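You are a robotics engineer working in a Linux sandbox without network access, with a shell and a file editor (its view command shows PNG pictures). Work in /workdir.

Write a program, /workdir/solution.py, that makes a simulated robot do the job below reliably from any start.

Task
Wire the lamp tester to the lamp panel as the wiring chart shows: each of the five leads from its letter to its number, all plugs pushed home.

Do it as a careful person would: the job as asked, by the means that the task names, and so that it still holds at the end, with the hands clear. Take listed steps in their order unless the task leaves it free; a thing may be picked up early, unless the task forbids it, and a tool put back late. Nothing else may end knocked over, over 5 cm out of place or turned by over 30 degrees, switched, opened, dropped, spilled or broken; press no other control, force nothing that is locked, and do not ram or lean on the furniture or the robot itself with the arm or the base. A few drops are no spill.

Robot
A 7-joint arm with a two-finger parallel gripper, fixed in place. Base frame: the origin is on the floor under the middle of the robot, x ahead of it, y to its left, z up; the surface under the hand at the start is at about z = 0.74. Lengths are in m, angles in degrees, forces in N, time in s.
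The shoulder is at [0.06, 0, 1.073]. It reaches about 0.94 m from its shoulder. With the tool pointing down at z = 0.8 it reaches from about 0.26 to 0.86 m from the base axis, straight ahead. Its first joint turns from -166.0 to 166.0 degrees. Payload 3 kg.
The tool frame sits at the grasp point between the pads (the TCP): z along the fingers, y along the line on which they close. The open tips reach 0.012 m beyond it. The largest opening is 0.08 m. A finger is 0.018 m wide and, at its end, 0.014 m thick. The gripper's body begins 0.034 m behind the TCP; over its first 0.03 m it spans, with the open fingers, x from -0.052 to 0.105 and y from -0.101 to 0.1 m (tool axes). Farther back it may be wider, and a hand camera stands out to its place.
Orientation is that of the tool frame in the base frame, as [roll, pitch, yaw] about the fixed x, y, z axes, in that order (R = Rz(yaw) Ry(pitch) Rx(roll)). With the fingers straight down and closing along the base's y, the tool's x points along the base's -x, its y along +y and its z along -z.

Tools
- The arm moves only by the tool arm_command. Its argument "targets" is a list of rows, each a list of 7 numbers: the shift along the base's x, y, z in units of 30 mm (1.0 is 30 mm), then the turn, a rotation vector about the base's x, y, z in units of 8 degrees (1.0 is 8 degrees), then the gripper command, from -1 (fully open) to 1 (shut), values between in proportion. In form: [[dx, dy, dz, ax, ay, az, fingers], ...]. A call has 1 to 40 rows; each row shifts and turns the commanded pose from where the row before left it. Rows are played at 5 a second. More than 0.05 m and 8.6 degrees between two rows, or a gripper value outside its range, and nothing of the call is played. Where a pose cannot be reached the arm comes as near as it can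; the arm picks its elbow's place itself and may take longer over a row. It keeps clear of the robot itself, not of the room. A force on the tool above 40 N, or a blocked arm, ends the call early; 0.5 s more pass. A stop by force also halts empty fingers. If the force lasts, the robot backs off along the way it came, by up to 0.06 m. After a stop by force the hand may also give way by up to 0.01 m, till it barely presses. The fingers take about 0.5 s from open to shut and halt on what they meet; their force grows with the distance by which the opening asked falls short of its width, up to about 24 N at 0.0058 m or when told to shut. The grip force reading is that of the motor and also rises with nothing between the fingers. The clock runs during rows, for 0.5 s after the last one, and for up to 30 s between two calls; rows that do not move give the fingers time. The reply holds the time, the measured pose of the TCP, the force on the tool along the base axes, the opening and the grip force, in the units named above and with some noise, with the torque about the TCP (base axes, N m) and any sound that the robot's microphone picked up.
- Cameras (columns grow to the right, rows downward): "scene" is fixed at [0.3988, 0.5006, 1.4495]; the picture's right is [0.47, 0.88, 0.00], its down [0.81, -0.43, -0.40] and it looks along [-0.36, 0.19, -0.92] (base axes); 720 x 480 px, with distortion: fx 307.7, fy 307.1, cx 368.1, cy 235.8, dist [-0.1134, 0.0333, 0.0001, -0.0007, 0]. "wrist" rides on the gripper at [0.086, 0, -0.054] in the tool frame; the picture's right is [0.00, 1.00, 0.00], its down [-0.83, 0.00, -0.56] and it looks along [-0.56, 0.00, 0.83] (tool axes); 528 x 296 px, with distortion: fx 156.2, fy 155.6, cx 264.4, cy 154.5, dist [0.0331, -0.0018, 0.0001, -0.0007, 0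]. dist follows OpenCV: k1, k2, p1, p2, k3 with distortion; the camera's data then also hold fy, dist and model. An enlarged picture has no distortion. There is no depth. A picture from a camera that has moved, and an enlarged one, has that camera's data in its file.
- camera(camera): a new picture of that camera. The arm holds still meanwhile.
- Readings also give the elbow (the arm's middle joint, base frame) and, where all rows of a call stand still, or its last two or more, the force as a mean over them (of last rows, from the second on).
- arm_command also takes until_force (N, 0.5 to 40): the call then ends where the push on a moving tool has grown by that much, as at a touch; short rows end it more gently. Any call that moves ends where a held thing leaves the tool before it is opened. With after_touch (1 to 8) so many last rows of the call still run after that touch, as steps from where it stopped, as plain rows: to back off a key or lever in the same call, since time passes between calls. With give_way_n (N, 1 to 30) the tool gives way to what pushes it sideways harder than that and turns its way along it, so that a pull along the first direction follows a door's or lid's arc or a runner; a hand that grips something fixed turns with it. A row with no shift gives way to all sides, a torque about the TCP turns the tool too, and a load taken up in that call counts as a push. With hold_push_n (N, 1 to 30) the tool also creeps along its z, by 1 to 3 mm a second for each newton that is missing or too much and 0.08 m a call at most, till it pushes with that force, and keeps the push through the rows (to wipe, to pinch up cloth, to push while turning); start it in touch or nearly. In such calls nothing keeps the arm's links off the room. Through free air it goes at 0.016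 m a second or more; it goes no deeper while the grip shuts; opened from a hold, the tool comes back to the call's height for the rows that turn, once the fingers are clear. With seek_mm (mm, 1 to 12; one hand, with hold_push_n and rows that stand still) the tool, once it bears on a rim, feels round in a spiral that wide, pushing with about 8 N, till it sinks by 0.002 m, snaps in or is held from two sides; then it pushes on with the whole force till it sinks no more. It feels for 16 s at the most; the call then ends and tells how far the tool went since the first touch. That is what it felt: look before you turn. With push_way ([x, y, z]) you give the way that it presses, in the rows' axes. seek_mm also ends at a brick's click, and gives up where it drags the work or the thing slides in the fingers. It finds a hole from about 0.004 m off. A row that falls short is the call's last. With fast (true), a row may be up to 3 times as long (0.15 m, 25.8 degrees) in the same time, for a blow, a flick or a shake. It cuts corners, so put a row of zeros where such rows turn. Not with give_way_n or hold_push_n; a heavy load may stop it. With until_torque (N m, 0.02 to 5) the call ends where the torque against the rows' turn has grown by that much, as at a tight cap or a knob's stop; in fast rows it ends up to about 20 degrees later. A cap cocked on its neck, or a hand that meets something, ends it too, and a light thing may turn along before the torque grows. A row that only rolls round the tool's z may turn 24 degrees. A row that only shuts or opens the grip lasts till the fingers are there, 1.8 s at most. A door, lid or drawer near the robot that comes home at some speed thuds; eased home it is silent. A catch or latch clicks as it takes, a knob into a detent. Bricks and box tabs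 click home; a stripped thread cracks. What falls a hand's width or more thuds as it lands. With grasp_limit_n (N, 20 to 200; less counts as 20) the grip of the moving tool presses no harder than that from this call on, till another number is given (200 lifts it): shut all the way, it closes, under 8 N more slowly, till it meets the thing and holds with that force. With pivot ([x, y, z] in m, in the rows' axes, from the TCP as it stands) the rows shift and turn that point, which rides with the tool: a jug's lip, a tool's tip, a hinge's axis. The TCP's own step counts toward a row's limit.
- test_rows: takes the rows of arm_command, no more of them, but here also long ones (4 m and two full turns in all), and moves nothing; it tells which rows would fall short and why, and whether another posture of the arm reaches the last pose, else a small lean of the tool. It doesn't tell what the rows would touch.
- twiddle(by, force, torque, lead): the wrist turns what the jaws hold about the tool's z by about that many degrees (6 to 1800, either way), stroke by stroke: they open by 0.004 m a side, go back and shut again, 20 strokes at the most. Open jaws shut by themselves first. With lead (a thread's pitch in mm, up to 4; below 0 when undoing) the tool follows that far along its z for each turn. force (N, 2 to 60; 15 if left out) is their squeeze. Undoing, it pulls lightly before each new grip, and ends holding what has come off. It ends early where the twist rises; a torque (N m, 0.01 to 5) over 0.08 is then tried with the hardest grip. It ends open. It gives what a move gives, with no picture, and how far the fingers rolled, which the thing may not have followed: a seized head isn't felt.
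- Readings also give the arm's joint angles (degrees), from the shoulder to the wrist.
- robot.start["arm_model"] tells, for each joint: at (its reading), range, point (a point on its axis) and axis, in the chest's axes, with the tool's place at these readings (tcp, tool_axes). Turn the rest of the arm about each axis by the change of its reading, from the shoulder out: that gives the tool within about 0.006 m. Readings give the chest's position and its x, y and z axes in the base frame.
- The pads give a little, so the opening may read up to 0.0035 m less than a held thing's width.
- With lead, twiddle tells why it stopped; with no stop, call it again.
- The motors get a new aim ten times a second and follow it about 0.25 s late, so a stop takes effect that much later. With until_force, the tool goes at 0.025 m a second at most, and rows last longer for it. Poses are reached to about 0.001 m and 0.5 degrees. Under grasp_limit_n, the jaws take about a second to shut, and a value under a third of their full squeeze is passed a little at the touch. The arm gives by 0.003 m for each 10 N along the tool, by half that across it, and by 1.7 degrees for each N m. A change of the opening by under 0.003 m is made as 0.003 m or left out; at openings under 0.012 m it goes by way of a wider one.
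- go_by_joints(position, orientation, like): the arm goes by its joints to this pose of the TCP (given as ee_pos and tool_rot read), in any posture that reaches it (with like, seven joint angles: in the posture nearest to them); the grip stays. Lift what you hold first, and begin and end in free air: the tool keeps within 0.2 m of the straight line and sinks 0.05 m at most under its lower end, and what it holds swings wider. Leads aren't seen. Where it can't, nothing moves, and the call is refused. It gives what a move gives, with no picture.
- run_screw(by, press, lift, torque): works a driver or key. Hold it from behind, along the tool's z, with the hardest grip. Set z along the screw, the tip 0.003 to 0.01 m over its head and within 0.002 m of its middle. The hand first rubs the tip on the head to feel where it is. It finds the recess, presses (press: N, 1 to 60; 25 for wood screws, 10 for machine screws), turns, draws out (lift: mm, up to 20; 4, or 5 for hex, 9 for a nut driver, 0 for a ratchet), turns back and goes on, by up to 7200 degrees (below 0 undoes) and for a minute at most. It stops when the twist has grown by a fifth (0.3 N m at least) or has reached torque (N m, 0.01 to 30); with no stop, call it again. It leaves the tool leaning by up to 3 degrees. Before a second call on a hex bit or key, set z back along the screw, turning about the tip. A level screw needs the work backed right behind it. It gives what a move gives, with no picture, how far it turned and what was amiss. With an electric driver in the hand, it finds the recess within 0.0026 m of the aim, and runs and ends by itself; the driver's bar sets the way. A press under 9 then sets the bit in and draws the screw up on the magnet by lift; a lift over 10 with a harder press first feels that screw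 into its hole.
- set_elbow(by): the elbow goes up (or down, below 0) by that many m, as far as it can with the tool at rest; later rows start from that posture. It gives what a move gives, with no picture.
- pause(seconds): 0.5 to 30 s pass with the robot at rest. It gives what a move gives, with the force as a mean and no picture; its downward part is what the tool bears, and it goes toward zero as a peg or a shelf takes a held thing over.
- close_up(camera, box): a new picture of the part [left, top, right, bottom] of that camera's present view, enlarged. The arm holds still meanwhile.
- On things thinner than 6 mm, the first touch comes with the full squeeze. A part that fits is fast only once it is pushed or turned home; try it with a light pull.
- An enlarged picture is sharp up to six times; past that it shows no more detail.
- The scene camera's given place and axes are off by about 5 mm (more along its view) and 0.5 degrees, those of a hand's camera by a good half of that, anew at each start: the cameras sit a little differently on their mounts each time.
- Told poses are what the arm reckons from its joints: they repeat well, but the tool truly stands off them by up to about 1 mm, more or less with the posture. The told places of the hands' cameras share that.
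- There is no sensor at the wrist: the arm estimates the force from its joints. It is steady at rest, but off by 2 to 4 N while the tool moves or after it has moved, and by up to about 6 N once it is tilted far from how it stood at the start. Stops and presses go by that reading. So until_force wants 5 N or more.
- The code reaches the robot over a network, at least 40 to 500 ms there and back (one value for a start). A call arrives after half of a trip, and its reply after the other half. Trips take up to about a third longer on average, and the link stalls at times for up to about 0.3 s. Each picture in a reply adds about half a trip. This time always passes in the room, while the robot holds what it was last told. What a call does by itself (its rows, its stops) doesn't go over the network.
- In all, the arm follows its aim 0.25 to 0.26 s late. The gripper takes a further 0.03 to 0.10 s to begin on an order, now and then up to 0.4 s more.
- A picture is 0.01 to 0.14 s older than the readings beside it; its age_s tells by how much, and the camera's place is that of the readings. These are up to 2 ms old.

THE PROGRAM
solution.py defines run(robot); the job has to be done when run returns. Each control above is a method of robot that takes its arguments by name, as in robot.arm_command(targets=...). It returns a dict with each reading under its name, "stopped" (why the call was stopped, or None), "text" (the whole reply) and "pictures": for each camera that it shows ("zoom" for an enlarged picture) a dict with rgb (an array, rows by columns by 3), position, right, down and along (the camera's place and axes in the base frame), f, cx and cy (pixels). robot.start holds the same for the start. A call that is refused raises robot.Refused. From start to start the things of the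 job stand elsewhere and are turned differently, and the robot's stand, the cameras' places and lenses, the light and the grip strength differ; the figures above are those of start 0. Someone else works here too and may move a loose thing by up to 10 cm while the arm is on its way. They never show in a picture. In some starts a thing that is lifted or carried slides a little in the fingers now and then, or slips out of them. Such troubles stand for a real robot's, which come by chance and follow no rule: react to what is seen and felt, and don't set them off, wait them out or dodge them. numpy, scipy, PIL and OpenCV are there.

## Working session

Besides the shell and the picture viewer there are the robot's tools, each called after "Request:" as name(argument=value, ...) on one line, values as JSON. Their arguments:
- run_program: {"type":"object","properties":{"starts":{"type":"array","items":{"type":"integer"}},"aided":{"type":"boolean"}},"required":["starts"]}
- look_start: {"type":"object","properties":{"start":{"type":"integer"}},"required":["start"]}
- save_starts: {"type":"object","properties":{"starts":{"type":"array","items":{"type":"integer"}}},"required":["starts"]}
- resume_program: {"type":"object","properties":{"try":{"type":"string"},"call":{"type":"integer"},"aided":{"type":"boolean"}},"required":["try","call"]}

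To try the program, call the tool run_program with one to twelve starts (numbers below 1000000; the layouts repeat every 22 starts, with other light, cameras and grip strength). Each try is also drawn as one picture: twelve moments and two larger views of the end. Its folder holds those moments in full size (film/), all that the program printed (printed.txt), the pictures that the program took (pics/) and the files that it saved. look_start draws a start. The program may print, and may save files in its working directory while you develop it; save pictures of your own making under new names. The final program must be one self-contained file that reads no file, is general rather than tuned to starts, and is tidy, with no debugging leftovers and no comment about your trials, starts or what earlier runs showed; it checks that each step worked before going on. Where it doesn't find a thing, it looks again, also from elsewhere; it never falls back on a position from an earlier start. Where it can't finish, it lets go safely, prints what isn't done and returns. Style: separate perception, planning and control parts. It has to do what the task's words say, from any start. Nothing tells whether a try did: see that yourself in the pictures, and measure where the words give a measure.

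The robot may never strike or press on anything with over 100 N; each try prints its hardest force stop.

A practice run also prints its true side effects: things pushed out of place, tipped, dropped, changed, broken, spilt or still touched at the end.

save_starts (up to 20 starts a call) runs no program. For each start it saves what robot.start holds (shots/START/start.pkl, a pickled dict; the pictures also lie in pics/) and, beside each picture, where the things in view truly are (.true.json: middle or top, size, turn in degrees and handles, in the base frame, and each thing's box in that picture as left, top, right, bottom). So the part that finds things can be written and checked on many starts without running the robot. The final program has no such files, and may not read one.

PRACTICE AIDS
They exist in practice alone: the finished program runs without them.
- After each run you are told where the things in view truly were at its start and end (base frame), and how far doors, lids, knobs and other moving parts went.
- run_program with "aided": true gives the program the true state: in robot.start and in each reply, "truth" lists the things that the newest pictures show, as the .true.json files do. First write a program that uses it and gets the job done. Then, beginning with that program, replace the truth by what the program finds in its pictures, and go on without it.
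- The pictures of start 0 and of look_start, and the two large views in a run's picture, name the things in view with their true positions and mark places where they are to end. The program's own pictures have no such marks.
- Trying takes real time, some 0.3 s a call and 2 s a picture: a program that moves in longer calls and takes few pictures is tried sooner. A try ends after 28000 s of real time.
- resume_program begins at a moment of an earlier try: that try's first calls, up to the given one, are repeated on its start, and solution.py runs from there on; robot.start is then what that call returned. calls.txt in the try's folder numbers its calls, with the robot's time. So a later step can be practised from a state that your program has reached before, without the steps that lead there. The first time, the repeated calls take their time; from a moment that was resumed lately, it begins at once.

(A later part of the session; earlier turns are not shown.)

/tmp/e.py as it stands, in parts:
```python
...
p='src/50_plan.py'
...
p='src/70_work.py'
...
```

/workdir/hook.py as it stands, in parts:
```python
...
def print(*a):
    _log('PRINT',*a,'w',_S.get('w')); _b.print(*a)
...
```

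View /workdir/runs/038_start207/film.png

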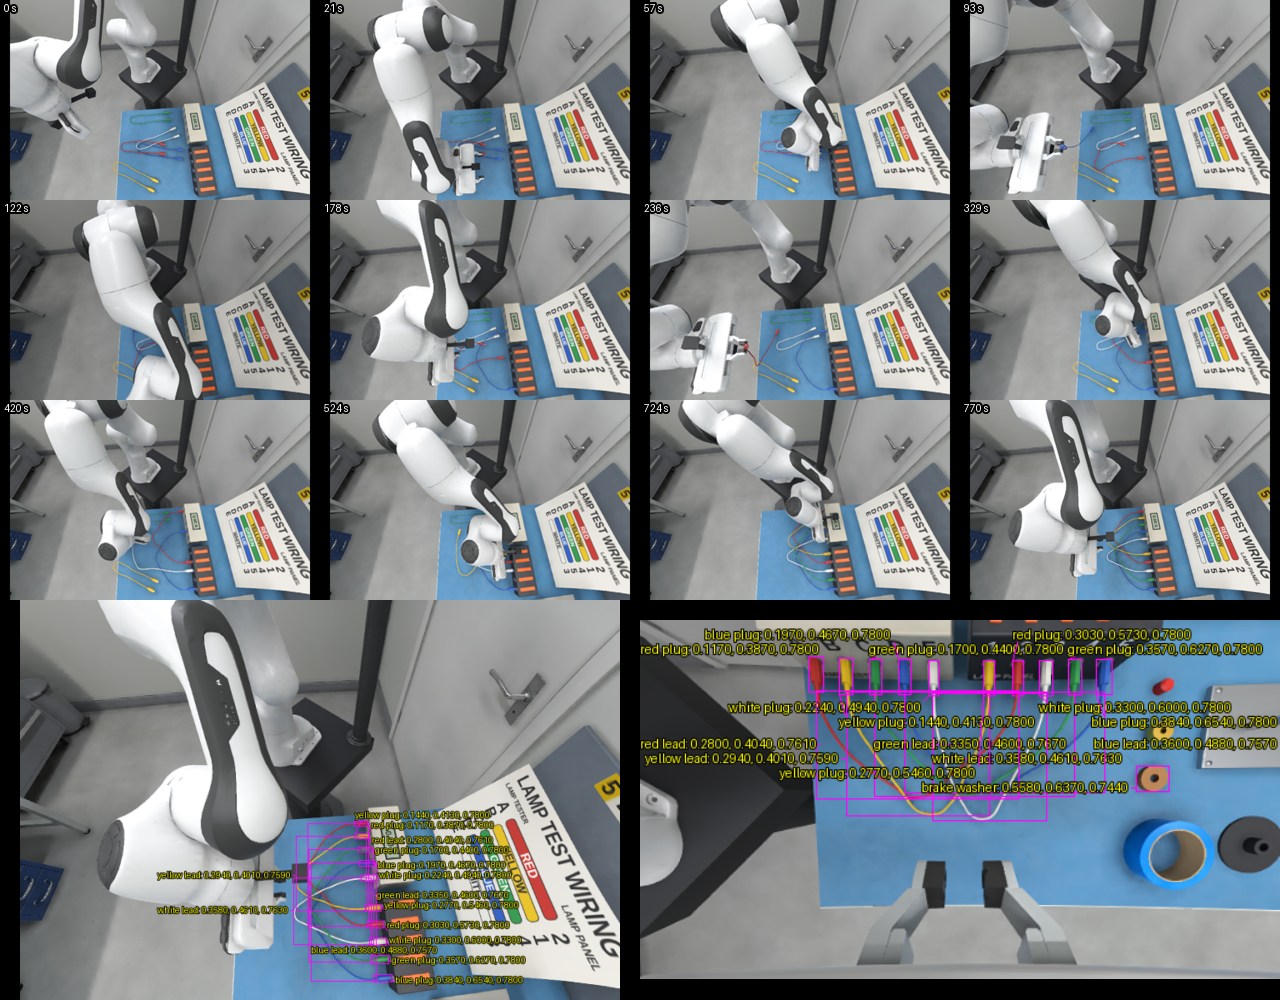

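View /workdir/runs/038_start210/film.png

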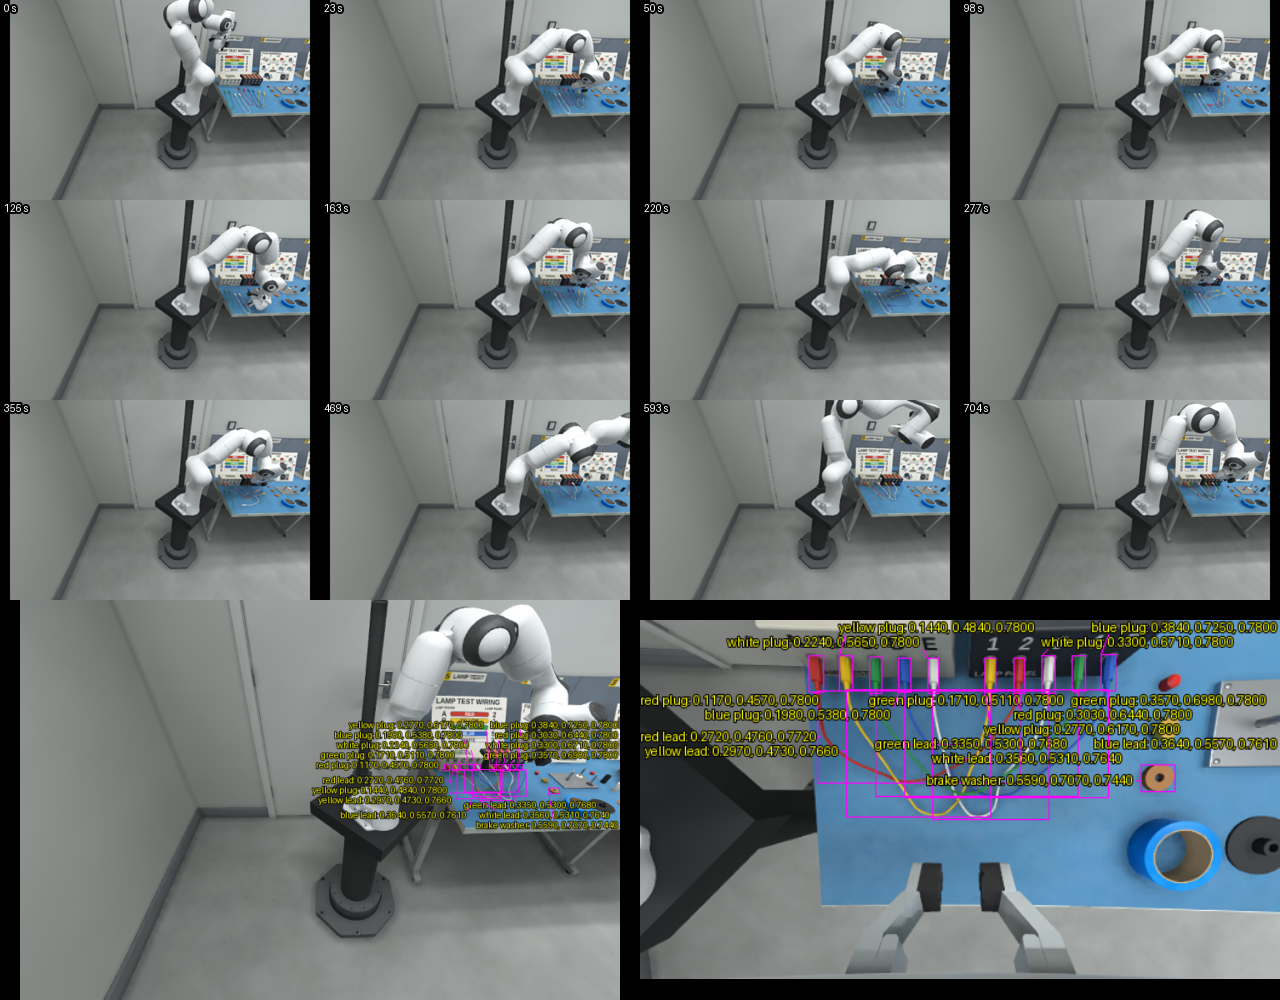

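```bash
cd /workdir; ls runs/038_start207 runs/038_start207/film; ls runs/038_start207/pics | tail -30; cat mont.py
```

```text
runs/038_start207:
calls.txt
film
film.png
pics
printed.txt
solution.py

runs/038_start207/film:
00_0s.png
01_21s.png
02_57s.png
03_93s.png
04_122s.png
05_178s.png
06_236s.png
07_329s.png
08_420s.png
09_524s.png
10_724s.png
11_770s.png
354_zoom.json
354_zoom.png
358_zoom.json
358_zoom.png
368_zoom.json
368_zoom.png
371_zoom.json
371_zoom.png
383_zoom.json
383_zoom.png
386_zoom.json
386_zoom.png
389_zoom.json
389_zoom.png
392_zoom.json
392_zoom.png
395_zoom.json
395_zoom.png
398_zoom.json
398_zoom.png
401_zoom.json
401_zoom.png
404_zoom.json
404_zoom.png
407_zoom.json
407_zoom.png
411_zoom.json
411_zoom.png
414_zoom.json
414_zoom.png
import sys,cv2,numpy as np
out=sys.argv[1]; cols=int(sys.argv[2]); sc=float(sys.argv[3]); ims=[cv2.imread(f) for f in sys.argv[4:]]
h=max(i.shape[0] for i in ims); w=max(i.shape[1] for i in ims)
L=[]
for i,f in zip(ims,sys.argv[4:]):
    c=np.zeros((h,w,3),np.uint8); c[:i.shape[0],:i.shape[1]]=i
    c=cv2.resize(c,None,fx=sc,fy=sc,interpolation=cv2.INTER_CUBIC if sc>=1 else cv2.INTER_AREA)
    cv2.putText(c,f.split('/')[-1][:-4],(3,14),0,0.45,(255,0,255),1); L.append(c)
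while len(L)%cols: L.append(L[0]*0)
cv2.imwrite(out,np.vstack([np.hstack(L[i:i+cols]) for i in range(0,len(L),cols)]))
```

```bash
cd /workdir; cat > endcheck.py <<'EOF'
import numpy as np,sys
def check(E):
    for s,txt in E.items():
        P=[(t[0],float(t[1:].split(',')[0])/1000,float(t[1:].split(',')[1])/1000) for t in txt.split()]
        P.sort(key=lambda p:p[1]+p[2])
        d=np.array([(p[2]-p[1])/2**.5*1000 for p in P]); a=np.array([(p[2]+p[1])/2**.5*1000 for p in P])
        order=''.join(p[0] for p in P)
        print(s,order,order=='rygbwyrwgb','depth-med',np.round(d-np.median(d),1),'depth',round(np.median(d),1),'pitch',np.round(np.diff(a)).astype(int))
if __name__=='__main__':
  check({200:"g357,698 g171,511 w224,565 w330,671 r117,457 r303,644 b198,538 b384,724 y144,484 y277,617",
  201:"g287,769 g100,582 w154,636 w260,742 r233,715 r46,528 b313,795 b127,609 y206,688 y73,555",
  202:"g428,698 g241,511 w295,565 w401,671 r188,457 r374,644 b268,538 b455,725 y347,617 y214,484",
  203:"g357,627 g171,440 w224,494 w331,600 r117,387 r304,573 b384,654 b198,467 y144,414 y277,546",
  204:"g287,698 g100,511 w260,671 w154,565 r46,457 r233,644 b313,725 b127,538 y206,617 y73,484",
  205:"g393,662 g206,476 w366,636 w260,529 r339,609 r152,422 b419,689 b233,503 y179,449 y312,582",
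  206:"g322,733 g135,546 w189,600 w295,706 r82,493 r268,679 b162,573 b349,760 y241,652 y108,520",
  207:"g357,627 g170,440 w330,600 w224,494 r117,387 r303,573 b384,654 b197,467 y144,413 y277,546",
  208:"g277,476 g463,662 w436,635 w330,529 r410,609 r223,422 b490,689 b304,503 y250,449 y383,582",
  209:"g322,733 g135,546 w189,600 w295,706 r268,679 r81,493 b162,573 b349,760 y108,520 y241,652",
  210:"g357,698 g171,511 w330,671 w224,565 r117,457 r303,644 b198,538 b384,725 y144,484 y277,617"})
EOF
python3 endcheck.py
python3 mont.py v/fin207.png 5 0.4 $(ls runs/038_start207/pics/*_zoom.png | tail -10) $(ls runs/038_start210/pics/*_zoom.png | tail -10)
python3 - <<'EOF'
import cv2,glob,numpy as np
L=[]
for s in range(200,211):
    im=cv2.imread(f'/workdir/runs/038_start{s}/film.png')[620:900,720:1200].copy()
    cv2.putText(im,str(s),(3,270),0,0.7,(0,0,0),2); L.append(im)
L.append(L[0]*0)
cv2.imwrite('/workdir/v/ends038.png',np.vstack([np.hstack(L[i:i+3]) for i in range(0,12,3)]))
EOF
```

```text
200 rygbwyrwgb True depth-med [ 0.  -0.  -0.   0.   0.7 -0.   0.7  0.7  0.7 -0. ] depth 240.4 pitch [38 38 38 37 74 37 38 38 37]
201 rygbwyrwgb True depth-med [0. 0. 0. 0. 0. 0. 0. 0. 0. 0.] depth 340.8 pitch [38 38 38 38 74 38 38 38 37]
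202 rygbwyrwgb True depth-med [-0.7  0.   0.   0.  -0.   0.   0.   0.  -0.  -0. ] depth 190.9 pitch [37 38 38 38 74 38 38 38 38]
203 rygbwyrwgb True depth-med [ 0.4  0.4 -0.4 -0.4  0.4 -0.4 -0.4 -0.4  0.4  0.4] depth 190.6 pitch [38 37 38 37 74 38 38 37 38]
204 rygbwyrwgb True depth-med [ 0.  -0.   0.   0.  -0.   0.   0.   0.  -0.   0.7] depth 290.6 pitch [38 38 38 38 74 38 38 38 37]
205 rygbwyrwgb True depth-med [ 0.   0.   0.   0.  -0.7  0.   0.   0.  -0.7  0. ] depth 190.9 pitch [38 38 38 37 74 38 38 37 37]
206 rygbwyrwgb True depth-med [0.  0.7 0.  0.  0.  0.  0.  0.  0.  0. ] depth 290.6 pitch [37 37 38 38 74 38 38 38 38]
207 rygbwyrwgb True depth-med [ 0.  -0.7  0.   0.   0.  -0.7 -0.  -0.   0.   0. ] depth 190.9 pitch [37 37 38 38 74 37 38 38 38]
208 rygbwyrwgb True depth-med [-0.  0. -0.  0.  0. -0.  0.  0.  0. -0.] depth 140.7 pitch [38 38 38 37 75 38 37 38 38]
209 rygbwyrwgb True depth-med [ 0.7  0.7  0.  -0.  -0.   0.   0.  -0.  -0.   0. ] depth 290.6 pitch [38 37 38 38 74 38 38 38 38]
210 rygbwyrwgb True depth-med [-0.4 -0.4 -0.4 -0.4  0.4 -0.4  0.4  0.4  0.4  0.4] depth 240.8 pitch [38 38 38 37 74 37 38 38 38]
```

View /workdir/v/fin207.png

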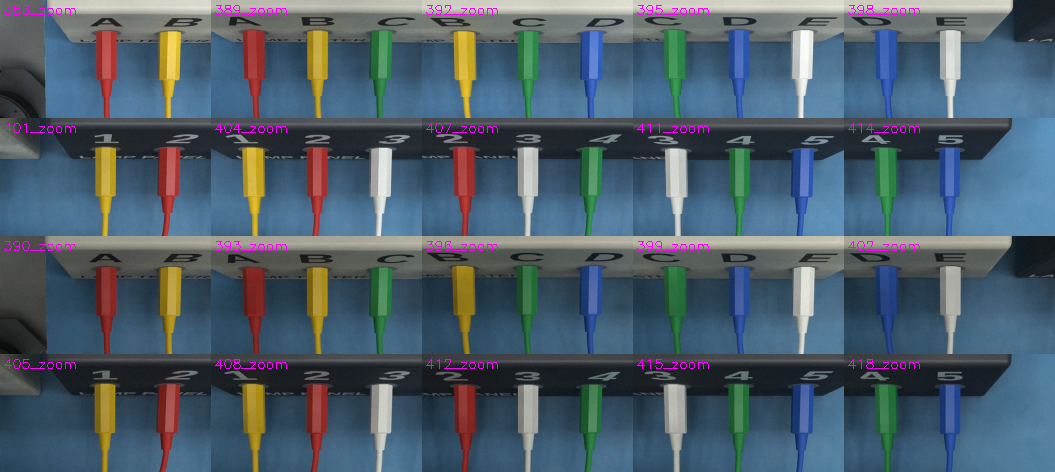

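View /workdir/v/ends038.png

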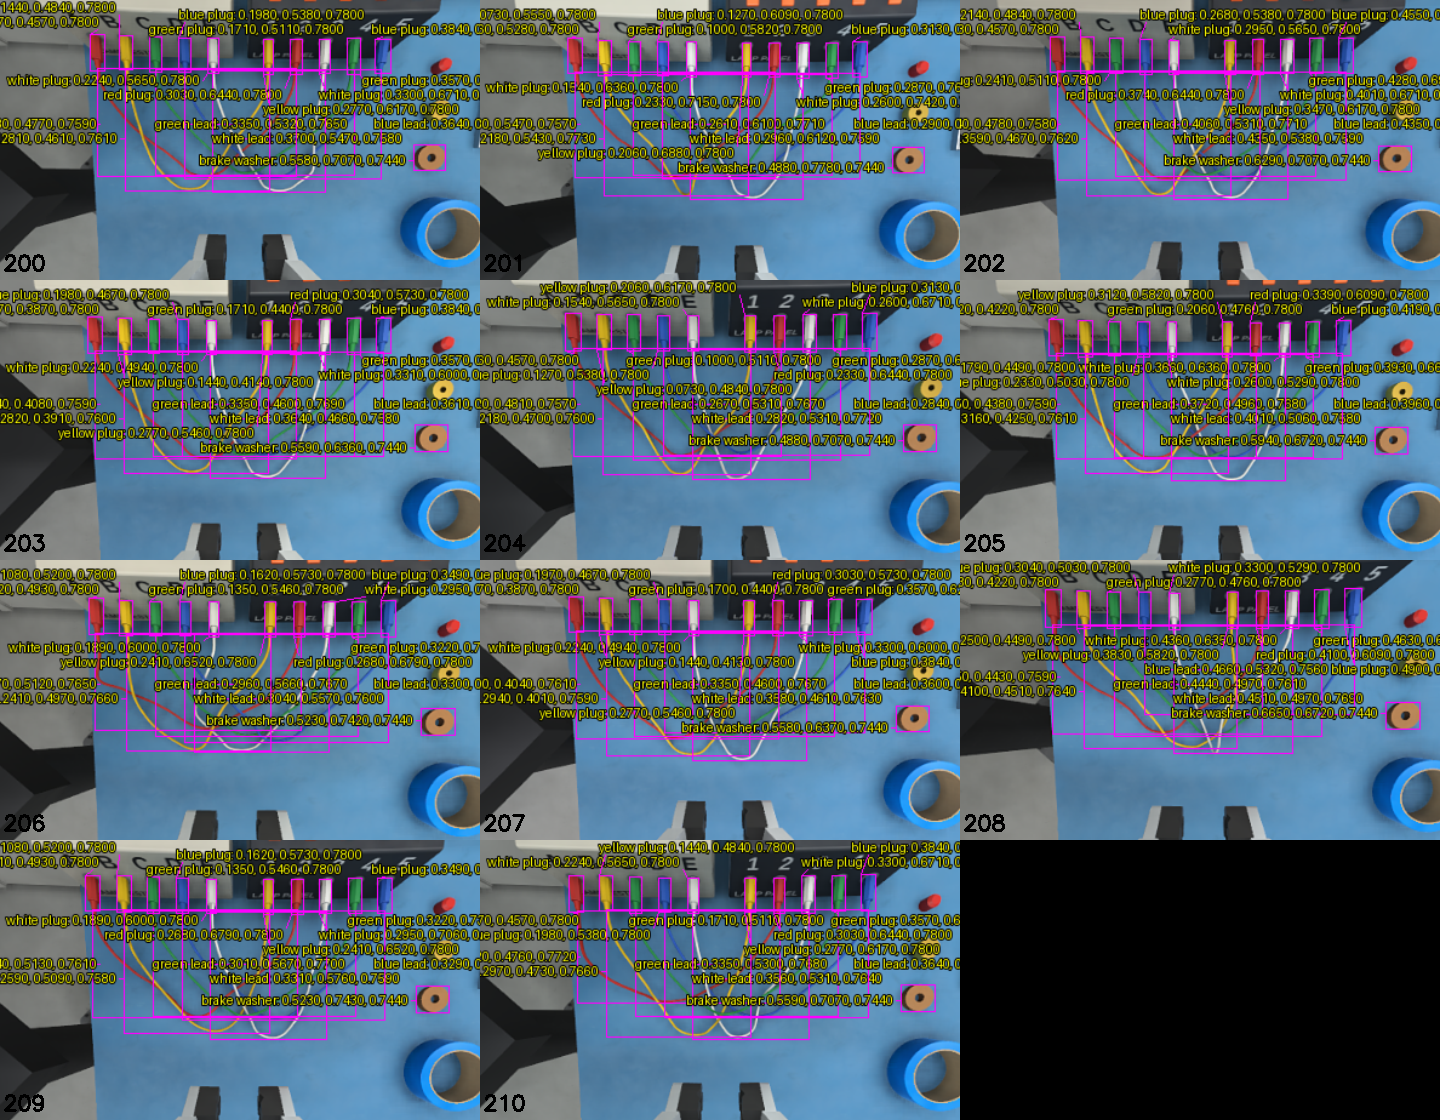

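Request:
run_program(starts=[211,212,213,214,215,216,217,218,219,220,221], aided=false)

```text
start 211: the program ran to its end; ended at 724 s after 381 calls; force stops 0; side effects: none; picture: runs/039_start211/film.png
truly, at the start (base frame, m): green lead middle [0.279, 0.302, 0.743]; green plug middle [0.18, 0.382, 0.746], turned -139.0 degrees; green plug middle [0.213, 0.411, 0.746], turned -139.0 degrees; white lead middle [0.349, 0.445, 0.743]; white plug middle [0.224, 0.466, 0.746], turned -111.0 degrees; white plug middle [0.239, 0.507, 0.746], turned -111.0 degrees; red lead middle [0.408, 0.411, 0.744]; red plug middle [0.314, 0.498, 0.746], turned -142.0 degrees; red plug middle [0.354, 0.524, 0.746], turned -138.0 degrees; blue lead middle [0.489, 0.539, 0.743]; blue plug middle [0.364, 0.568, 0.746], turned -120.0 degrees; blue plug middle [0.385, 0.609, 0.746], turned -104.0 degrees; yellow lead middle [0.512, 0.571, 0.744]; yellow plug middle [0.443, 0.677, 0.746], turned -157.0 degrees; yellow plug middle [0.483, 0.695, 0.746], turned -156.0 degrees
truly, at the end (base frame, m): green lead middle [0.338, 0.533, 0.768]; green plug middle [0.357, 0.698, 0.78], turned -134.0 degrees; green plug middle [0.171, 0.511, 0.78], turned 45.0 degrees; white lead middle [0.361, 0.535, 0.759]; white plug middle [0.224, 0.565, 0.78], turned -135.0 degrees; white plug middle [0.331, 0.671, 0.78], turned -135.0 degrees; red lead middle [0.268, 0.471, 0.765]; red plug middle [0.117, 0.457, 0.78], turned -135.0 degrees; red plug middle [0.304, 0.644, 0.78], turned -135.0 degrees; blue lead middle [0.364, 0.556, 0.765]; blue plug middle [0.384, 0.725, 0.78], turned 46.0 degrees; blue plug middle [0.198, 0.538, 0.78], turned 45.0 degrees;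 yellow lead middle [0.291, 0.47, 0.761]; yellow plug middle [0.277, 0.617, 0.78], turned -135.0 degrees; yellow plug middle [0.144, 0.484, 0.78], turned 45.0 degrees; brake washer middle [0.559, 0.707, 0.744], turned 45.0 degrees
Trying again: the yellow lead could not be carried.
All five leads are plugged in as the chart shows.

start 212: the program ran to its end; ended at 627 s after 365 calls; force stops 0; side effects: none; picture: runs/039_start212/film.png
truly, at the start (base frame, m): green lead middle [0.263, 0.411, 0.743]; green plug middle [0.185, 0.511, 0.746], turned -152.0 degrees; green plug middle [0.224, 0.532, 0.746], turned -152.0 degrees; white lead middle [0.362, 0.516, 0.743]; white plug middle [0.297, 0.625, 0.746], turned -159.0 degrees; white plug middle [0.338, 0.641, 0.746], turned -159.0 degrees; red lead middle [0.466, 0.449, 0.743]; red plug middle [0.364, 0.525, 0.746], turned -135.0 degrees; red plug middle [0.395, 0.555, 0.746], turned -136.0 degrees; blue lead middle [0.521, 0.49, 0.743]; blue plug middle [0.429, 0.578, 0.746], turned -143.0 degrees; blue plug middle [0.464, 0.604, 0.746], turned -143.0 degrees; yellow lead middle [0.552, 0.668, 0.743]; yellow plug middle [0.434, 0.714, 0.746], turned -122.0 degrees; yellow plug middle [0.457, 0.752, 0.746], turned -122.0 degrees; wiring chart middle [0.084, 0.841, 0.873], turned 37.0 degrees
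truly, at the end (base frame, m): green lead middle [0.371, 0.569, 0.759]; green plug middle [0.206, 0.546, 0.78], turned -135.0 degrees; green plug middle [0.393, 0.733, 0.779], turned -135.0 degrees; white lead middle [0.393, 0.567, 0.755]; white plug middle [0.26, 0.6, 0.78], turned -135.0 degrees; white plug middle [0.366, 0.706, 0.78], turned -135.0 degrees; red lead middle [0.32, 0.514, 0.759]; red plug middle [0.152, 0.493, 0.78], turned -135.0 degrees; red plug middle [0.339, 0.679, 0.78], turned -135.0 degrees; blue lead middle [0.401, 0.595, 0.762]; blue plug middle [0.233, 0.573, 0.78], turned -135.0 degrees; blue plug middle [0.42, 0.76, 0.78], turned -134.0 degrees; yellow lead middle [0.324, 0.503, 0.762]; yellow plug middle [0.312, 0.652, 0.78], turned -135.0 degrees; yellow plug middle [0.179, 0.52, 0.78], turned 45.0 degrees; brake washer middle [0.594, 0.742, 0.744], turned 45.0 degrees
All five leads are plugged in as the chart shows.

start 213: the program ran to its end; ended at 624 s after 365 calls; force stops 0; side effects: none; picture: runs/039_start213/film.png
truly, at the start (base frame, m): green lead middle [0.312, 0.365, 0.743]; green plug middle [0.202, 0.428, 0.746], turned -130.0 degrees; green plug middle [0.23, 0.461, 0.746], turned -130.0 degrees; white lead middle [0.375, 0.45, 0.743]; white plug middle [0.253, 0.498, 0.746], turned -112.0 degrees; white plug middle [0.283, 0.529, 0.746], turned -119.0 degrees; red lead middle [0.438, 0.485, 0.743]; red plug middle [0.338, 0.563, 0.746], turned -132.0 degrees; red plug middle [0.37, 0.591, 0.746], turned -145.0 degrees; blue lead middle [0.506, 0.477, 0.743]; blue plug middle [0.436, 0.579, 0.746], turned -157.0 degrees; blue plug middle [0.472, 0.603, 0.746], turned -156.0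 degrees; yellow lead middle [0.606, 0.602, 0.743]; yellow plug middle [0.488, 0.649, 0.746], turned -122.0 degrees; yellow plug middle [0.512, 0.686, 0.746], turned -122.0 degrees
truly, at the end (base frame, m): green lead middle [0.368, 0.565, 0.77]; green plug middle [0.393, 0.733, 0.78], turned -135.0 degrees; green plug middle [0.206, 0.546, 0.78], turned 45.0 degrees; white lead middle [0.395, 0.569, 0.759]; white plug middle [0.366, 0.706, 0.78], turned -135.0 degrees; white plug middle [0.26, 0.6, 0.78], turned 45.0 degrees; red lead middle [0.309, 0.511, 0.756]; red plug middle [0.339, 0.679, 0.78], turned -135.0 degrees; red plug middle [0.152, 0.493, 0.78], turned 44.0 degrees; blue lead middle [0.401, 0.593, 0.766]; blue plug middle [0.233, 0.573, 0.78], turned -135.0 degrees; blue plug middle [0.419, 0.76, 0.78], turned -135.0 degrees; yellow lead middle [0.324, 0.503, 0.764]; yellow plug middle [0.312, 0.653, 0.78], turned -135.0 degrees; yellow plug middle [0.179, 0.52, 0.78], turned 45.0 degrees; brake washer middle [0.594, 0.743, 0.744], turned 45.0 degrees
All five leads are plugged in as the chart shows.

start 214: the program ran to its end; ended at 728 s after 373 calls; force stops 0; side effects: none; picture: runs/039_start214/film.png
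truly, at the start (base frame, m): green lead middle [0.383, 0.34, 0.743]; green plug middle [0.284, 0.42, 0.746], turned -139.0 degrees; green plug middle [0.318, 0.449, 0.746], turned -138.0 degrees; white lead middle [0.386, 0.409, 0.743]; white plug middle [0.315, 0.514, 0.746], turned -156.0 degrees; white plug middle [0.355, 0.531, 0.746], turned -156.0 degrees; red lead middle [0.511, 0.518, 0.743]; red plug middle [0.396, 0.567, 0.746], turned -124.0 degrees; red plug middle [0.418, 0.606, 0.746], turned -121.0 degrees; blue lead middle [0.576, 0.485, 0.743]; blue plug middle [0.493, 0.58, 0.746], turned -146.0 degrees; blue plug middle [0.534, 0.606, 0.746], turned -148.0 degrees; yellow lead middle [0.558, 0.588, 0.744]; yellow plug middle [0.455, 0.659, 0.746], turned -137.0 degrees; yellow plug middle [0.484, 0.693, 0.746], turned -140.0 degrees
truly, at the end (base frame, m): green lead middle [0.438, 0.567, 0.76]; green plug middle [0.463, 0.733, 0.78], turned -135.0 degrees; green plug middle [0.277, 0.546, 0.78], turned 45.0 degrees; white lead middle [0.468, 0.571, 0.768]; white plug middle [0.437, 0.706, 0.78], turned 45.0 degrees; white plug middle [0.331, 0.6, 0.78], turned 108.0 degrees; red lead middle [0.39, 0.513, 0.761]; red plug middle [0.223, 0.493, 0.78], turned -135.0 degrees; red plug middle [0.41, 0.679, 0.78], turned -135.0 degrees; blue lead middle [0.467, 0.598, 0.757]; blue plug middle [0.49, 0.76, 0.78], turned -135.0 degrees; blue plug middle [0.304, 0.573, 0.78], turned 45.0 degrees; yellow lead middle [0.4, 0.506, 0.76]; yellow plug middle [0.25, 0.52, 0.78], turned -135.0 degrees; yellow plug middle [0.383, 0.653, 0.78], turned -135.0 degrees; brake washer middle [0.665, 0.742, 0.744], turned 45.0 degrees
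All five leads are plugged in as the chart shows.

start 215: the program ran to its end; ended at 834 s after 400 calls; force stops 0; side effects: none; picture: runs/039_start215/film.png
truly, at the start (base frame, m): green lead middle [0.308, 0.337, 0.743]; green plug middle [0.209, 0.416, 0.746], turned -138.0 degrees; green plug middle [0.241, 0.445, 0.746], turned -138.0 degrees; white lead middle [0.374, 0.382, 0.743]; white plug middle [0.281, 0.468, 0.746], turned -143.0 degrees; white plug middle [0.316, 0.494, 0.746], turned -143.0 degrees; red lead middle [0.527, 0.463, 0.743]; red plug middle [0.402, 0.479, 0.746], turned -107.0 degrees; red plug middle [0.415, 0.521, 0.746], turned -107.0 degrees; blue lead middle [0.475, 0.502, 0.745]; blue plug middle [0.39, 0.6, 0.746], turned -163.0 degrees; blue plug middle [0.432, 0.613, 0.746], turned -163.0 degrees; yellow lead middle [0.605, 0.617, 0.743]; yellow plug middle [0.512, 0.703, 0.746], turned -143.0 degrees; yellow plug middle [0.547, 0.729, 0.746], turned -143.0 degrees
truly, at the end (base frame, m): green lead middle [0.403, 0.531, 0.773]; green plug middle [0.428, 0.698, 0.78], turned -134.0 degrees; green plug middle [0.241, 0.511, 0.78], turned 45.0 degrees; white lead middle [0.407, 0.523, 0.765]; white plug middle [0.401, 0.671, 0.78], turned -135.0 degrees; white plug middle [0.295, 0.565, 0.78], turned 45.0 degrees; red lead middle [0.36, 0.485, 0.759]; red plug middle [0.188, 0.457, 0.78], turned -135.0 degrees; red plug middle [0.374, 0.644, 0.78], turned -135.0 degrees; blue lead middle [0.43, 0.56, 0.757]; blue plug middle [0.455, 0.725, 0.78], turned -135.0 degrees; blue plug middle [0.268, 0.538, 0.78], turned 45.0 degrees; yellow lead middle [0.371, 0.479, 0.764]; yellow plug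 middle [0.348, 0.617, 0.78], turned -135.0 degrees; yellow plug middle [0.215, 0.484, 0.78], turned 45.0 degrees; brake washer middle [0.629, 0.707, 0.744], turned 45.0 degrees
All five leads are plugged in as the chart shows.

start 216: the program ran to its end; ended at 638 s after 365 calls; force stops 0; side effects: none; picture: runs/039_start216/film.png
truly, at the start (base frame, m): green lead middle [0.176, 0.343, 0.743]; green plug middle [0.071, 0.414, 0.746], turned -134.0 degrees; green plug middle [0.101, 0.445, 0.746], turned -134.0 degrees; white lead middle [0.254, 0.388, 0.743]; white plug middle [0.157, 0.469, 0.746], turned -140.0 degrees; white plug middle [0.19, 0.498, 0.746], turned -140.0 degrees; red lead middle [0.26, 0.503, 0.743]; red plug middle [0.168, 0.59, 0.746], turned -143.0 degrees; red plug middle [0.203, 0.616, 0.746], turned -143.0 degrees; blue lead middle [0.406, 0.542, 0.743]; blue plug middle [0.289, 0.591, 0.746], turned -122.0 degrees; blue plug middle [0.313, 0.628, 0.746], turned -122.0 degrees; yellow lead middle [0.354, 0.594, 0.743]; yellow plug middle [0.234, 0.651, 0.746], turned -126.0 degrees; yellow plug middle [0.27, 0.679, 0.746], turned -117.0 degrees
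truly, at the end (base frame, m): green lead middle [0.231, 0.567, 0.769]; green plug middle [0.251, 0.733, 0.78], turned -135.0 degrees; green plug middle [0.064, 0.546, 0.78], turned 45.0 degrees; white lead middle [0.257, 0.572, 0.76]; white plug middle [0.118, 0.6, 0.78], turned -135.0 degrees; white plug middle [0.224, 0.706, 0.78], turned -135.0 degrees; red lead middle [0.174, 0.514, 0.761]; red plug middle [0.197, 0.679, 0.78], turned -135.0 degrees; red plug middle [0.011, 0.493, 0.78], turned 45.0 degrees; blue lead middle [0.259, 0.595, 0.761]; blue plug middle [0.091, 0.573, 0.78], turned -135.0 degrees; blue plug middle [0.278, 0.76, 0.78], turned -135.0 degrees; yellow lead middle [0.187, 0.506, 0.759]; yellow plug middle [0.038, 0.52, 0.78], turned -135.0 degrees; yellow plug middle [0.17, 0.652, 0.78], turned -135.0 degrees; brake washer middle [0.452, 0.743, 0.744], turned 45.0 degrees
All five leads are plugged in as the chart shows.

start 217: the program ran to its end; ended at 641 s after 369 calls; force stops 0; side effects: none; picture: runs/039_start217/film.png
truly, at the start (base frame, m): green lead middle [0.288, 0.278, 0.743]; green plug middle [0.168, 0.32, 0.746], turned -119.0 degrees; green plug middle [0.19, 0.358, 0.746], turned -119.0 degrees; white lead middle [0.267, 0.372, 0.743]; white plug middle [0.153, 0.428, 0.746], turned -126.0 degrees; white plug middle [0.179, 0.463, 0.746], turned -126.0 degrees; red lead middle [0.364, 0.311, 0.743]; red plug middle [0.259, 0.382, 0.746], turned -134.0 degrees; red plug middle [0.29, 0.414, 0.746], turned -134.0 degrees; blue lead middle [0.381, 0.49, 0.743]; blue plug middle [0.277, 0.563, 0.746], turned -135.0 degrees; blue plug middle [0.308, 0.594, 0.746], turned -135.0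 degrees; yellow lead middle [0.501, 0.522, 0.743]; yellow plug middle [0.419, 0.619, 0.746], turned -150.0 degrees; yellow plug middle [0.457, 0.641, 0.746], turned -150.0 degrees
truly, at the end (base frame, m): green lead middle [0.29, 0.492, 0.779]; green plug middle [0.322, 0.662, 0.78], turned -135.0 degrees; green plug middle [0.135, 0.476, 0.78], turned 45.0 degrees; white lead middle [0.288, 0.493, 0.771]; white plug middle [0.295, 0.636, 0.78], turned -135.0 degrees; white plug middle [0.189, 0.529, 0.78], turned 45.0 degrees; red lead middle [0.251, 0.445, 0.76]; red plug middle [0.081, 0.422, 0.78], turned -135.0 degrees; red plug middle [0.268, 0.609, 0.78], turned -135.0 degrees; blue lead middle [0.325, 0.523, 0.759]; blue plug middle [0.349, 0.689, 0.78], turned -135.0 degrees; blue plug middle [0.162, 0.503, 0.78], turned 45.0 degrees; yellow lead middle [0.266, 0.446, 0.764]; yellow plug middle [0.108, 0.449, 0.78], turned -135.0 degrees; yellow plug middle [0.241, 0.582, 0.78], turned -135.0 degrees; brake washer middle [0.523, 0.672, 0.744], turned 45.0 degrees
All five leads are plugged in as the chart shows.

start 218: the program ran to its end; ended at 672 s after 385 calls; force stops 0; side effects: none; picture: runs/039_start218/film.png
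truly, at the start (base frame, m): green lead middle [0.286, 0.346, 0.743]; green plug middle [0.192, 0.431, 0.746], turned -142.0 degrees; green plug middle [0.227, 0.458, 0.746], turned -142.0 degrees; white lead middle [0.395, 0.413, 0.744]; white plug middle [0.277, 0.463, 0.746], turned -122.0 degrees; white plug middle [0.303, 0.496, 0.746], turned -129.0 degrees; red lead middle [0.386, 0.477, 0.743]; red plug middle [0.309, 0.578, 0.746], turned -153.0 degrees; red plug middle [0.349, 0.598, 0.746], turned -152.0 degrees; blue lead middle [0.505, 0.597, 0.743]; blue plug middle [0.385, 0.638, 0.746], turned -119.0 degrees; blue plug middle [0.406, 0.677, 0.746], turned -119.0 degrees; yellow lead middle [0.597, 0.609, 0.743]; yellow plug middle [0.488, 0.675, 0.746], turned -131.0 degrees; yellow plug middle [0.517, 0.708, 0.746], turned -131.0 degrees; wiring chart middle [0.069, 0.853, 0.873], turned 41.0 degrees
truly, at the end (base frame, m): green lead middle [0.371, 0.567, 0.768]; green plug middle [0.393, 0.733, 0.78], turned -134.0 degrees; green plug middle [0.206, 0.546, 0.78], turned 45.0 degrees; white lead middle [0.399, 0.573, 0.758]; white plug middle [0.26, 0.6, 0.78], turned -135.0 degrees; white plug middle [0.366, 0.706, 0.78], turned -135.0 degrees; red lead middle [0.318, 0.515, 0.76]; red plug middle [0.339, 0.679, 0.78], turned -135.0 degrees; red plug middle [0.152, 0.493, 0.78], turned 45.0 degrees; blue lead middle [0.4, 0.594, 0.759]; blue plug middle [0.233, 0.573, 0.78], turned -134.0 degrees; blue plug middle [0.42, 0.76, 0.78], turned -135.0 degrees; yellow lead middle [0.324, 0.503, 0.763]; yellow plug middle [0.312, 0.652, 0.78], turned -135.0 degrees; yellow plug middle [0.179, 0.52, 0.78], turned 45.0 degrees; brake washer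 middle [0.594, 0.742, 0.744], turned 45.0 degrees
Trying again: the fingers met something above the blue plug.
All five leads are plugged in as the chart shows.

start 219: the program ran to its end; ended at 720 s after 385 calls; force stops 2, the hardest at 40 N; side effects: none; picture: runs/039_start219/film.png
truly, at the start (base frame, m): green lead middle [0.246, 0.375, 0.743]; green plug middle [0.135, 0.433, 0.746], turned -127.0 degrees; green plug middle [0.158, 0.468, 0.746], turned -131.0 degrees; white lead middle [0.205, 0.457, 0.743]; white plug middle [0.119, 0.55, 0.746], turned -146.0 degrees; white plug middle [0.156, 0.574, 0.746], turned -148.0 degrees; red lead middle [0.327, 0.423, 0.743]; red plug middle [0.221, 0.492, 0.746], turned -131.0 degrees; red plug middle [0.248, 0.521, 0.746], turned -138.0 degrees; blue lead middle [0.303, 0.533, 0.743]; blue plug middle [0.209, 0.618, 0.746], turned -142.0 degrees; blue plug middle [0.243, 0.645, 0.746], turned -142.0 degrees; yellow lead middle [0.405, 0.611, 0.743]; yellow plug middle [0.345, 0.722, 0.746], turned -161.0 degrees; yellow plug middle [0.386, 0.736, 0.746], turned -161.0 degrees
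truly, at the end (base frame, m): green lead middle [0.263, 0.604, 0.759]; green plug middle [0.287, 0.768, 0.78], turned -135.0 degrees; green plug middle [0.1, 0.582, 0.78], turned 45.0 degrees; white lead middle [0.286, 0.602, 0.763]; white plug middle [0.26, 0.742, 0.78], turned -134.0 degrees; white plug middle [0.154, 0.636, 0.78], turned 46.0 degrees; red lead middle [0.21, 0.549, 0.759]; red plug middle [0.233, 0.715, 0.78], turned -134.0 degrees; red plug middle [0.046, 0.528, 0.78], turned 45.0 degrees; blue lead middle [0.29, 0.628, 0.762]; blue plug middle [0.314, 0.795, 0.78], turned -135.0 degrees; blue plug middle [0.127, 0.609, 0.78], turned 45.0 degrees; yellow lead middle [0.224, 0.543, 0.759]; yellow plug middle [0.073, 0.555, 0.78], turned -135.0 degrees; yellow plug middle [0.206, 0.688, 0.78], turned -135.0 degrees; brake washer middle [0.488, 0.778, 0.744], turned 45.0 degrees
All five leads are plugged in as the chart shows.

start 220: the program ran to its end; ended at 723 s after 366 calls; force stops 0; side effects: none; picture: runs/039_start220/film.png
truly, at the start (base frame, m): green lead middle [0.232, 0.332, 0.743]; green plug middle [0.131, 0.408, 0.746], turned -135.0 degrees; green plug middle [0.163, 0.438, 0.746], turned -144.0 degrees; white lead middle [0.312, 0.333, 0.743]; white plug middle [0.229, 0.43, 0.746], turned -149.0 degrees; white plug middle [0.277, 0.455, 0.746], turned -151.0 degrees; red lead middle [0.298, 0.432, 0.743]; red plug middle [0.222, 0.534, 0.746], turned -153.0 degrees; red plug middle [0.261, 0.554, 0.746], turned -154.0 degrees; blue lead middle [0.442, 0.532, 0.743]; blue plug middle [0.332, 0.594, 0.746], turned -130.0 degrees; blue plug middle [0.36, 0.628, 0.746], turned -130.0 degrees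; yellow lead middle [0.53, 0.599, 0.743]; yellow plug middle [0.429, 0.655, 0.746], turned -109.0 degrees; yellow plug middle [0.443, 0.696, 0.746], turned -109.0 degrees; wiring chart middle [0.065, 0.788, 0.873], turned 50.0 degrees
truly, at the end (base frame, m): green lead middle [0.335, 0.531, 0.769]; green plug middle [0.357, 0.698, 0.78], turned -135.0 degrees; green plug middle [0.171, 0.511, 0.78], turned 45.0 degrees; white lead middle [0.356, 0.531, 0.763]; white plug middle [0.33, 0.671, 0.78], turned -135.0 degrees; white plug middle [0.224, 0.565, 0.78], turned 45.0 degrees; red lead middle [0.282, 0.476, 0.76]; red plug middle [0.117, 0.457, 0.78], turned -123.0 degrees; red plug middle [0.303, 0.644, 0.78], turned -135.0 degrees; blue lead middle [0.365, 0.559, 0.759]; blue plug middle [0.197, 0.538, 0.78], turned -135.0 degrees; blue plug middle [0.384, 0.725, 0.78], turned -135.0 degrees; yellow lead middle [0.281, 0.46, 0.761]; yellow plug middle [0.144, 0.484, 0.78], turned -135.0 degrees; yellow plug middle [0.277, 0.617, 0.779], turned -135.0 degrees; brake washer middle [0.558, 0.707, 0.744], turned 45.0 degrees
All five leads are plugged in as the chart shows.

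start 221: the program ran to its end; ended at 800 s after 413 calls; force stops 0; side effects: none; picture: runs/039_start221/film.png
truly, at the start (base frame, m): green lead middle [0.4, 0.357, 0.743]; green plug middle [0.286, 0.412, 0.746], turned -126.0 degrees; green plug middle [0.312, 0.448, 0.746], turned -126.0 degrees; white lead middle [0.464, 0.473, 0.743]; white plug middle [0.394, 0.578, 0.746], turned -157.0 degrees; white plug middle [0.435, 0.596, 0.746], turned -157.0 degrees; red lead middle [0.503, 0.35, 0.743]; red plug middle [0.416, 0.443, 0.746], turned -147.0 degrees; red plug middle [0.453, 0.467, 0.746], turned -147.0 degrees; blue lead middle [0.597, 0.447, 0.743]; blue plug middle [0.516, 0.545, 0.746], turned -150.0 degrees; blue plug middle [0.554, 0.566, 0.746], turned -150.0 degrees; yellow lead middle [0.61, 0.57, 0.743]; yellow plug middle [0.552, 0.683, 0.746], turned -163.0 degrees; yellow plug middle [0.594, 0.696, 0.746], turned -163.0 degrees
truly, at the end (base frame, m): green lead middle [0.472, 0.531, 0.774]; green plug middle [0.499, 0.698, 0.78], turned -135.0 degrees; green plug middle [0.312, 0.511, 0.78], turned 45.0 degrees; white lead middle [0.504, 0.536, 0.761]; white plug middle [0.366, 0.565, 0.78], turned -135.0 degrees; white plug middle [0.472, 0.671, 0.78], turned -135.0 degrees; red lead middle [0.422, 0.477, 0.763]; red plug middle [0.445, 0.644, 0.78], turned -135.0 degrees; red plug middle [0.258, 0.457, 0.78], turned 45.0 degrees; blue lead middle [0.499, 0.554, 0.765]; blue plug middle [0.525, 0.725, 0.78], turned -135.0 degrees; blue plug middle [0.339, 0.538, 0.78], turned 45.0 degrees; yellow lead middle [0.446, 0.485, 0.771]; yellow plug middle [0.285, 0.484, 0.78], turned -135.0 degrees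; yellow plug middle [0.418, 0.617, 0.78], turned -134.0 degrees; brake washer middle [0.7, 0.707, 0.744], turned 45.0 degrees
All five leads are plugged in as the chart shows.
```

```bash
cd /workdir; python3 - <<'EOF'
from endcheck import check
check({211:"g357,698 g171,511 w224,565 w331,671 r117,457 r304,644 b384,725 b198,538 y277,617 y144,484",
212:"g206,546 g393,733 w260,600 w366,706 r152,493 r339,679 b233,573 b420,760 y312,652 y179,520",
213:"g393,733 g206,546 w366,706 w260,600 r339,679 r152,493 b233,573 b419,760 y312,653 y179,520",
214:"g463,733 g277,546 w437,706 w331,600 r223,493 r410,679 b490,760 b304,573 y250,520 y383,653",
215:"g428,698 g241,511 w401,671 w295,565 r188,457 r374,644 b455,725 b268,538 y348,617 y215,484",
216:"g251,733 g64,546 w118,600 w224,706 r197,679 r11,493 b91,573 b278,760 y38,520 y170,652",
217:"g322,662 g135,476 w295,636 w189,529 r81,422 r268,609 b349,689 b162,503 y108,449 y241,582",
218:"g393,733 g206,546 w260,600 w366,706 r339,679 r152,493 b233,573 b420,760 y312,652 y179,520",
219:"g287,768 g100,582 w260,742 w154,636 r233,715 r46,528 b314,795 b127,609 y73,555 y206,688",
220:"g357,698 g171,511 w330,671 w224,565 r117,457 r303,644 b197,538 b384,725 y144,484 y277,617",
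221:"g499,698 g312,511 w366,565 w472,671 r445,644 r258,457 b525,725 b339,538 y285,484 y418,617"})
import cv2,glob,numpy as np
L=[]
for s in range(211,222):
    im=cv2.imread(f'/workdir/runs/039_start{s}/film.png')[620:900,720:1200].copy()
    cv2.putText(im,str(s),(3,270),0,0.7,(0,0,0),2); L.append(im)
L.append(L[0]*0)
cv2.imwrite('/workdir/v/ends039.png',np.vstack([np.hstack(L[i:i+3]) for i in range(0,12,3)]))
EOF
cat lg2.sh; cat lg3.sh; cat dev2.py | head -60; head -5 runs/039_start219/calls.txt
```

```text
211 rygbwyrwgb True depth-med [ 0.  -0.  -0.   0.   0.7 -0.   0.   0.   0.7  0.7] depth 240.4 pitch [38 38 38 37 74 38 38 37 38]
212 rygbwyrwgb True depth-med [ 0.7  0.7  0.  -0.  -0.   0.   0.  -0.  -0.   0. ] depth 240.4 pitch [38 37 38 38 74 38 38 38 38]
213 rygbwyrwgb True depth-med [ 0.7  0.7  0.  -0.  -0.   0.7  0.  -0.  -0.   0.7] depth 240.4 pitch [38 37 38 38 74 37 38 38 37]
214 rygbwyrwgb True depth-med [ 0.4  0.4 -0.4 -0.4 -0.4  0.4 -0.4 -0.4  0.4  0.4] depth 190.6 pitch [38 37 38 38 74 37 38 37 38]
215 rygbwyrwgb True depth-med [-0.7 -0.7  0.   0.   0.  -0.7  0.   0.   0.   0. ] depth 190.9 pitch [38 37 38 38 74 37 38 38 38]
216 rygbwyrwgb True depth-med [0. 0. 0. 0. 0. 0. 0. 0. 0. 0.] depth 340.8 pitch [38 37 38 38 74 38 38 38 38]
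217 rygbwyrwgb True depth-med [ 0.   0.   0.   0.  -0.7  0.   0.   0.  -0.7 -0.7] depth 241.1 pitch [38 38 38 37 74 38 38 37 38]
218 rygbwyrwgb True depth-med [ 0.7  0.7  0.  -0.  -0.   0.   0.  -0.  -0.   0. ] depth 240.4 pitch [38 37 38 38 74 38 38 38 38]
219 rygbwyrwgb True depth-med [ 0.   0.   0.   0.   0.   0.   0.   0.  -0.7 -0.7] depth 340.8 pitch [38 38 38 38 74 38 38 37 38]
220 rygbwyrwgb True depth-med [-0.7 -0.7 -0.7  0.   0.  -0.7  0.   0.   0.   0. ] depth 241.1 pitch [38 38 37 38 74 37 38 38 38]
221 rygbwyrwgb True depth-med [ 0.   0.   0.   0.  -0.   0.   0.   0.  -0.   0.7] depth 140.7 pitch [38 38 38 38 74 38 38 38 37]
# one line per step
awk -v a=${2:-0} -v b=${3:-99999} '{n=substr($1,2)+0; if(n>=a&&n<=b) print}' runs/$1/log.txt | python3 -c "
import sys,re
out=''
for l in sys.stdin:
    m=re.match(r'\[(\d+) \d+s\]\s+(.*)',l)
    if not m: continue
    n,t=m.groups()
    if t.startswith('JOB'): out+='\n'+n+' '+re.sub(r'socket (\d) of the (.).*',r'\2\1',t[4:])
    elif t.startswith('grasp'):
        g=re.match(r'grasp (\w+) cost (\S+) skew (\S+) tilt (\S+) off (\S+) tips (\S+) slide (\S+)',t).groups()
        out+=' | %s c%s k%s t%s o%.0f%s%s'%(g[0][0],g[1],g[2],g[3],float(g[4]),' HI' if float(g[5])>3 else '',' sl'+g[6] if g[6]!='0' else '')
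    elif t.startswith('LAY'): out+=' L'+t.split()[2]
    elif t.startswith('MOVE'): out+=' ->'+t.split()[2]
    elif t.startswith('PRINT'): out+=' !!'+t[6:].replace('Trying again: ','')[:44]
    elif t.startswith('cmd') and re.search('heard: .*(pop|thud)',t): out+=' ['+re.search('heard: (.*?) +F ',t).group(1)+n+']'
    elif t.startswith('push False'): out+=' PUSHFAIL'
    elif t.startswith(('INSPECT','AGAIN')): out+=' '+t[:40]
print(out.strip())"
# only the steps that are out of the ordinary
for r in runs/$1*; do b=$(basename $r); echo "== $b $(sh lg2.sh $b | wc -l) steps; far plugs at d: $(sh lg2.sh $b | grep -v PULL | grep -oP '^\d+ \w+\(-?\d+,\K\d+(?=\)h\S+ t\d)' | tr '\n' ' ')"; sh lg2.sh $b | sed 's/INSPECT True !!All five.*//' | grep -vP '^\d+ \S+ [tp]\d \| b c0\.[0-4]\d k\S+ t\d+ o\S+( sl\d+)?( L\S+)? *$' | cut -c1-230 | head -${2:-16}; done

def run(robot):
    import pickle
    r=robot.arm_command(targets=[[0]*6+[1]])
    pic=robot.camera(camera='wrist')
    class R:
        Refused=robot.Refused
        start=dict(r,pictures=pic['pictures'],arm_model={'point':[None,[.06,0,0]]})
        def __getattr__(s,k):
            v=getattr(robot,k)
            if k!='arm_command': return v
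            def g(**kw):
                a=v(**kw); c=robot.camera(camera='scene')
                print(len(kw['targets']),kw.get('until_force'),sd(a['ee_pos']),a['ft_force'],a['width'],(a['stopped'] or '')[:90],a.get('heard'),'REACH' if 'out of reach' in a['text'] else '',[sd(t['centre']) for t in c['truth'] if t['name']=='green plug'])
                return a
            return g
    boxes=[Box(np.array(c),135.0) for c in BOXES]
    chart={'red': (0, 1), 'yellow': (1, 0), 'green': (2, 3), 'blue': (3, 4), 'white': (4, 2)}
    sockets=[Socket(f"socket {index + 1} of the {name}", Frame.level(box.socket(index), box.heading), colour,colour in FILLED) for colour, indices in chart.items() for name, box, index in zip(("tester", "panel"), boxes, indices)]
    room=Room(boxes,sockets,np.array([.06,0,1.073])); room.left_edge=-.232+SHIFT; room.front_edge=.358
    sd=lambda p:(round(room.right(p)*1000+113),round(room.out(p)*1000),round(p[2]*1000-740))
    arm=Arm(R()); arm.opening=0.0
    h=heading_of(arm.axes[:,0]); tilt=np.degrees(np.arcsin(abs(arm.axes[2,0])))
    arm.pose=Pose(arm.position,room.unwound(h,arm.position),tilt); arm.aim=(arm.position,arm.axes)
    plug=Plug('green',arm.position+.006*level(h),h,1.0)
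    g=Grasp(plug,arm.pose,arm.pose,.02,plug.frame,DRAW,0.0)
    w=Wiring(arm,room)
    try: w.hang_free(g)
    except Trouble as t: print('TROUBLE',t)
1 3.3 s arm_command
2 4.2 s arm_command
3 4.3 s camera
4 7.0 s arm_command
5 7.9 s arm_command
```

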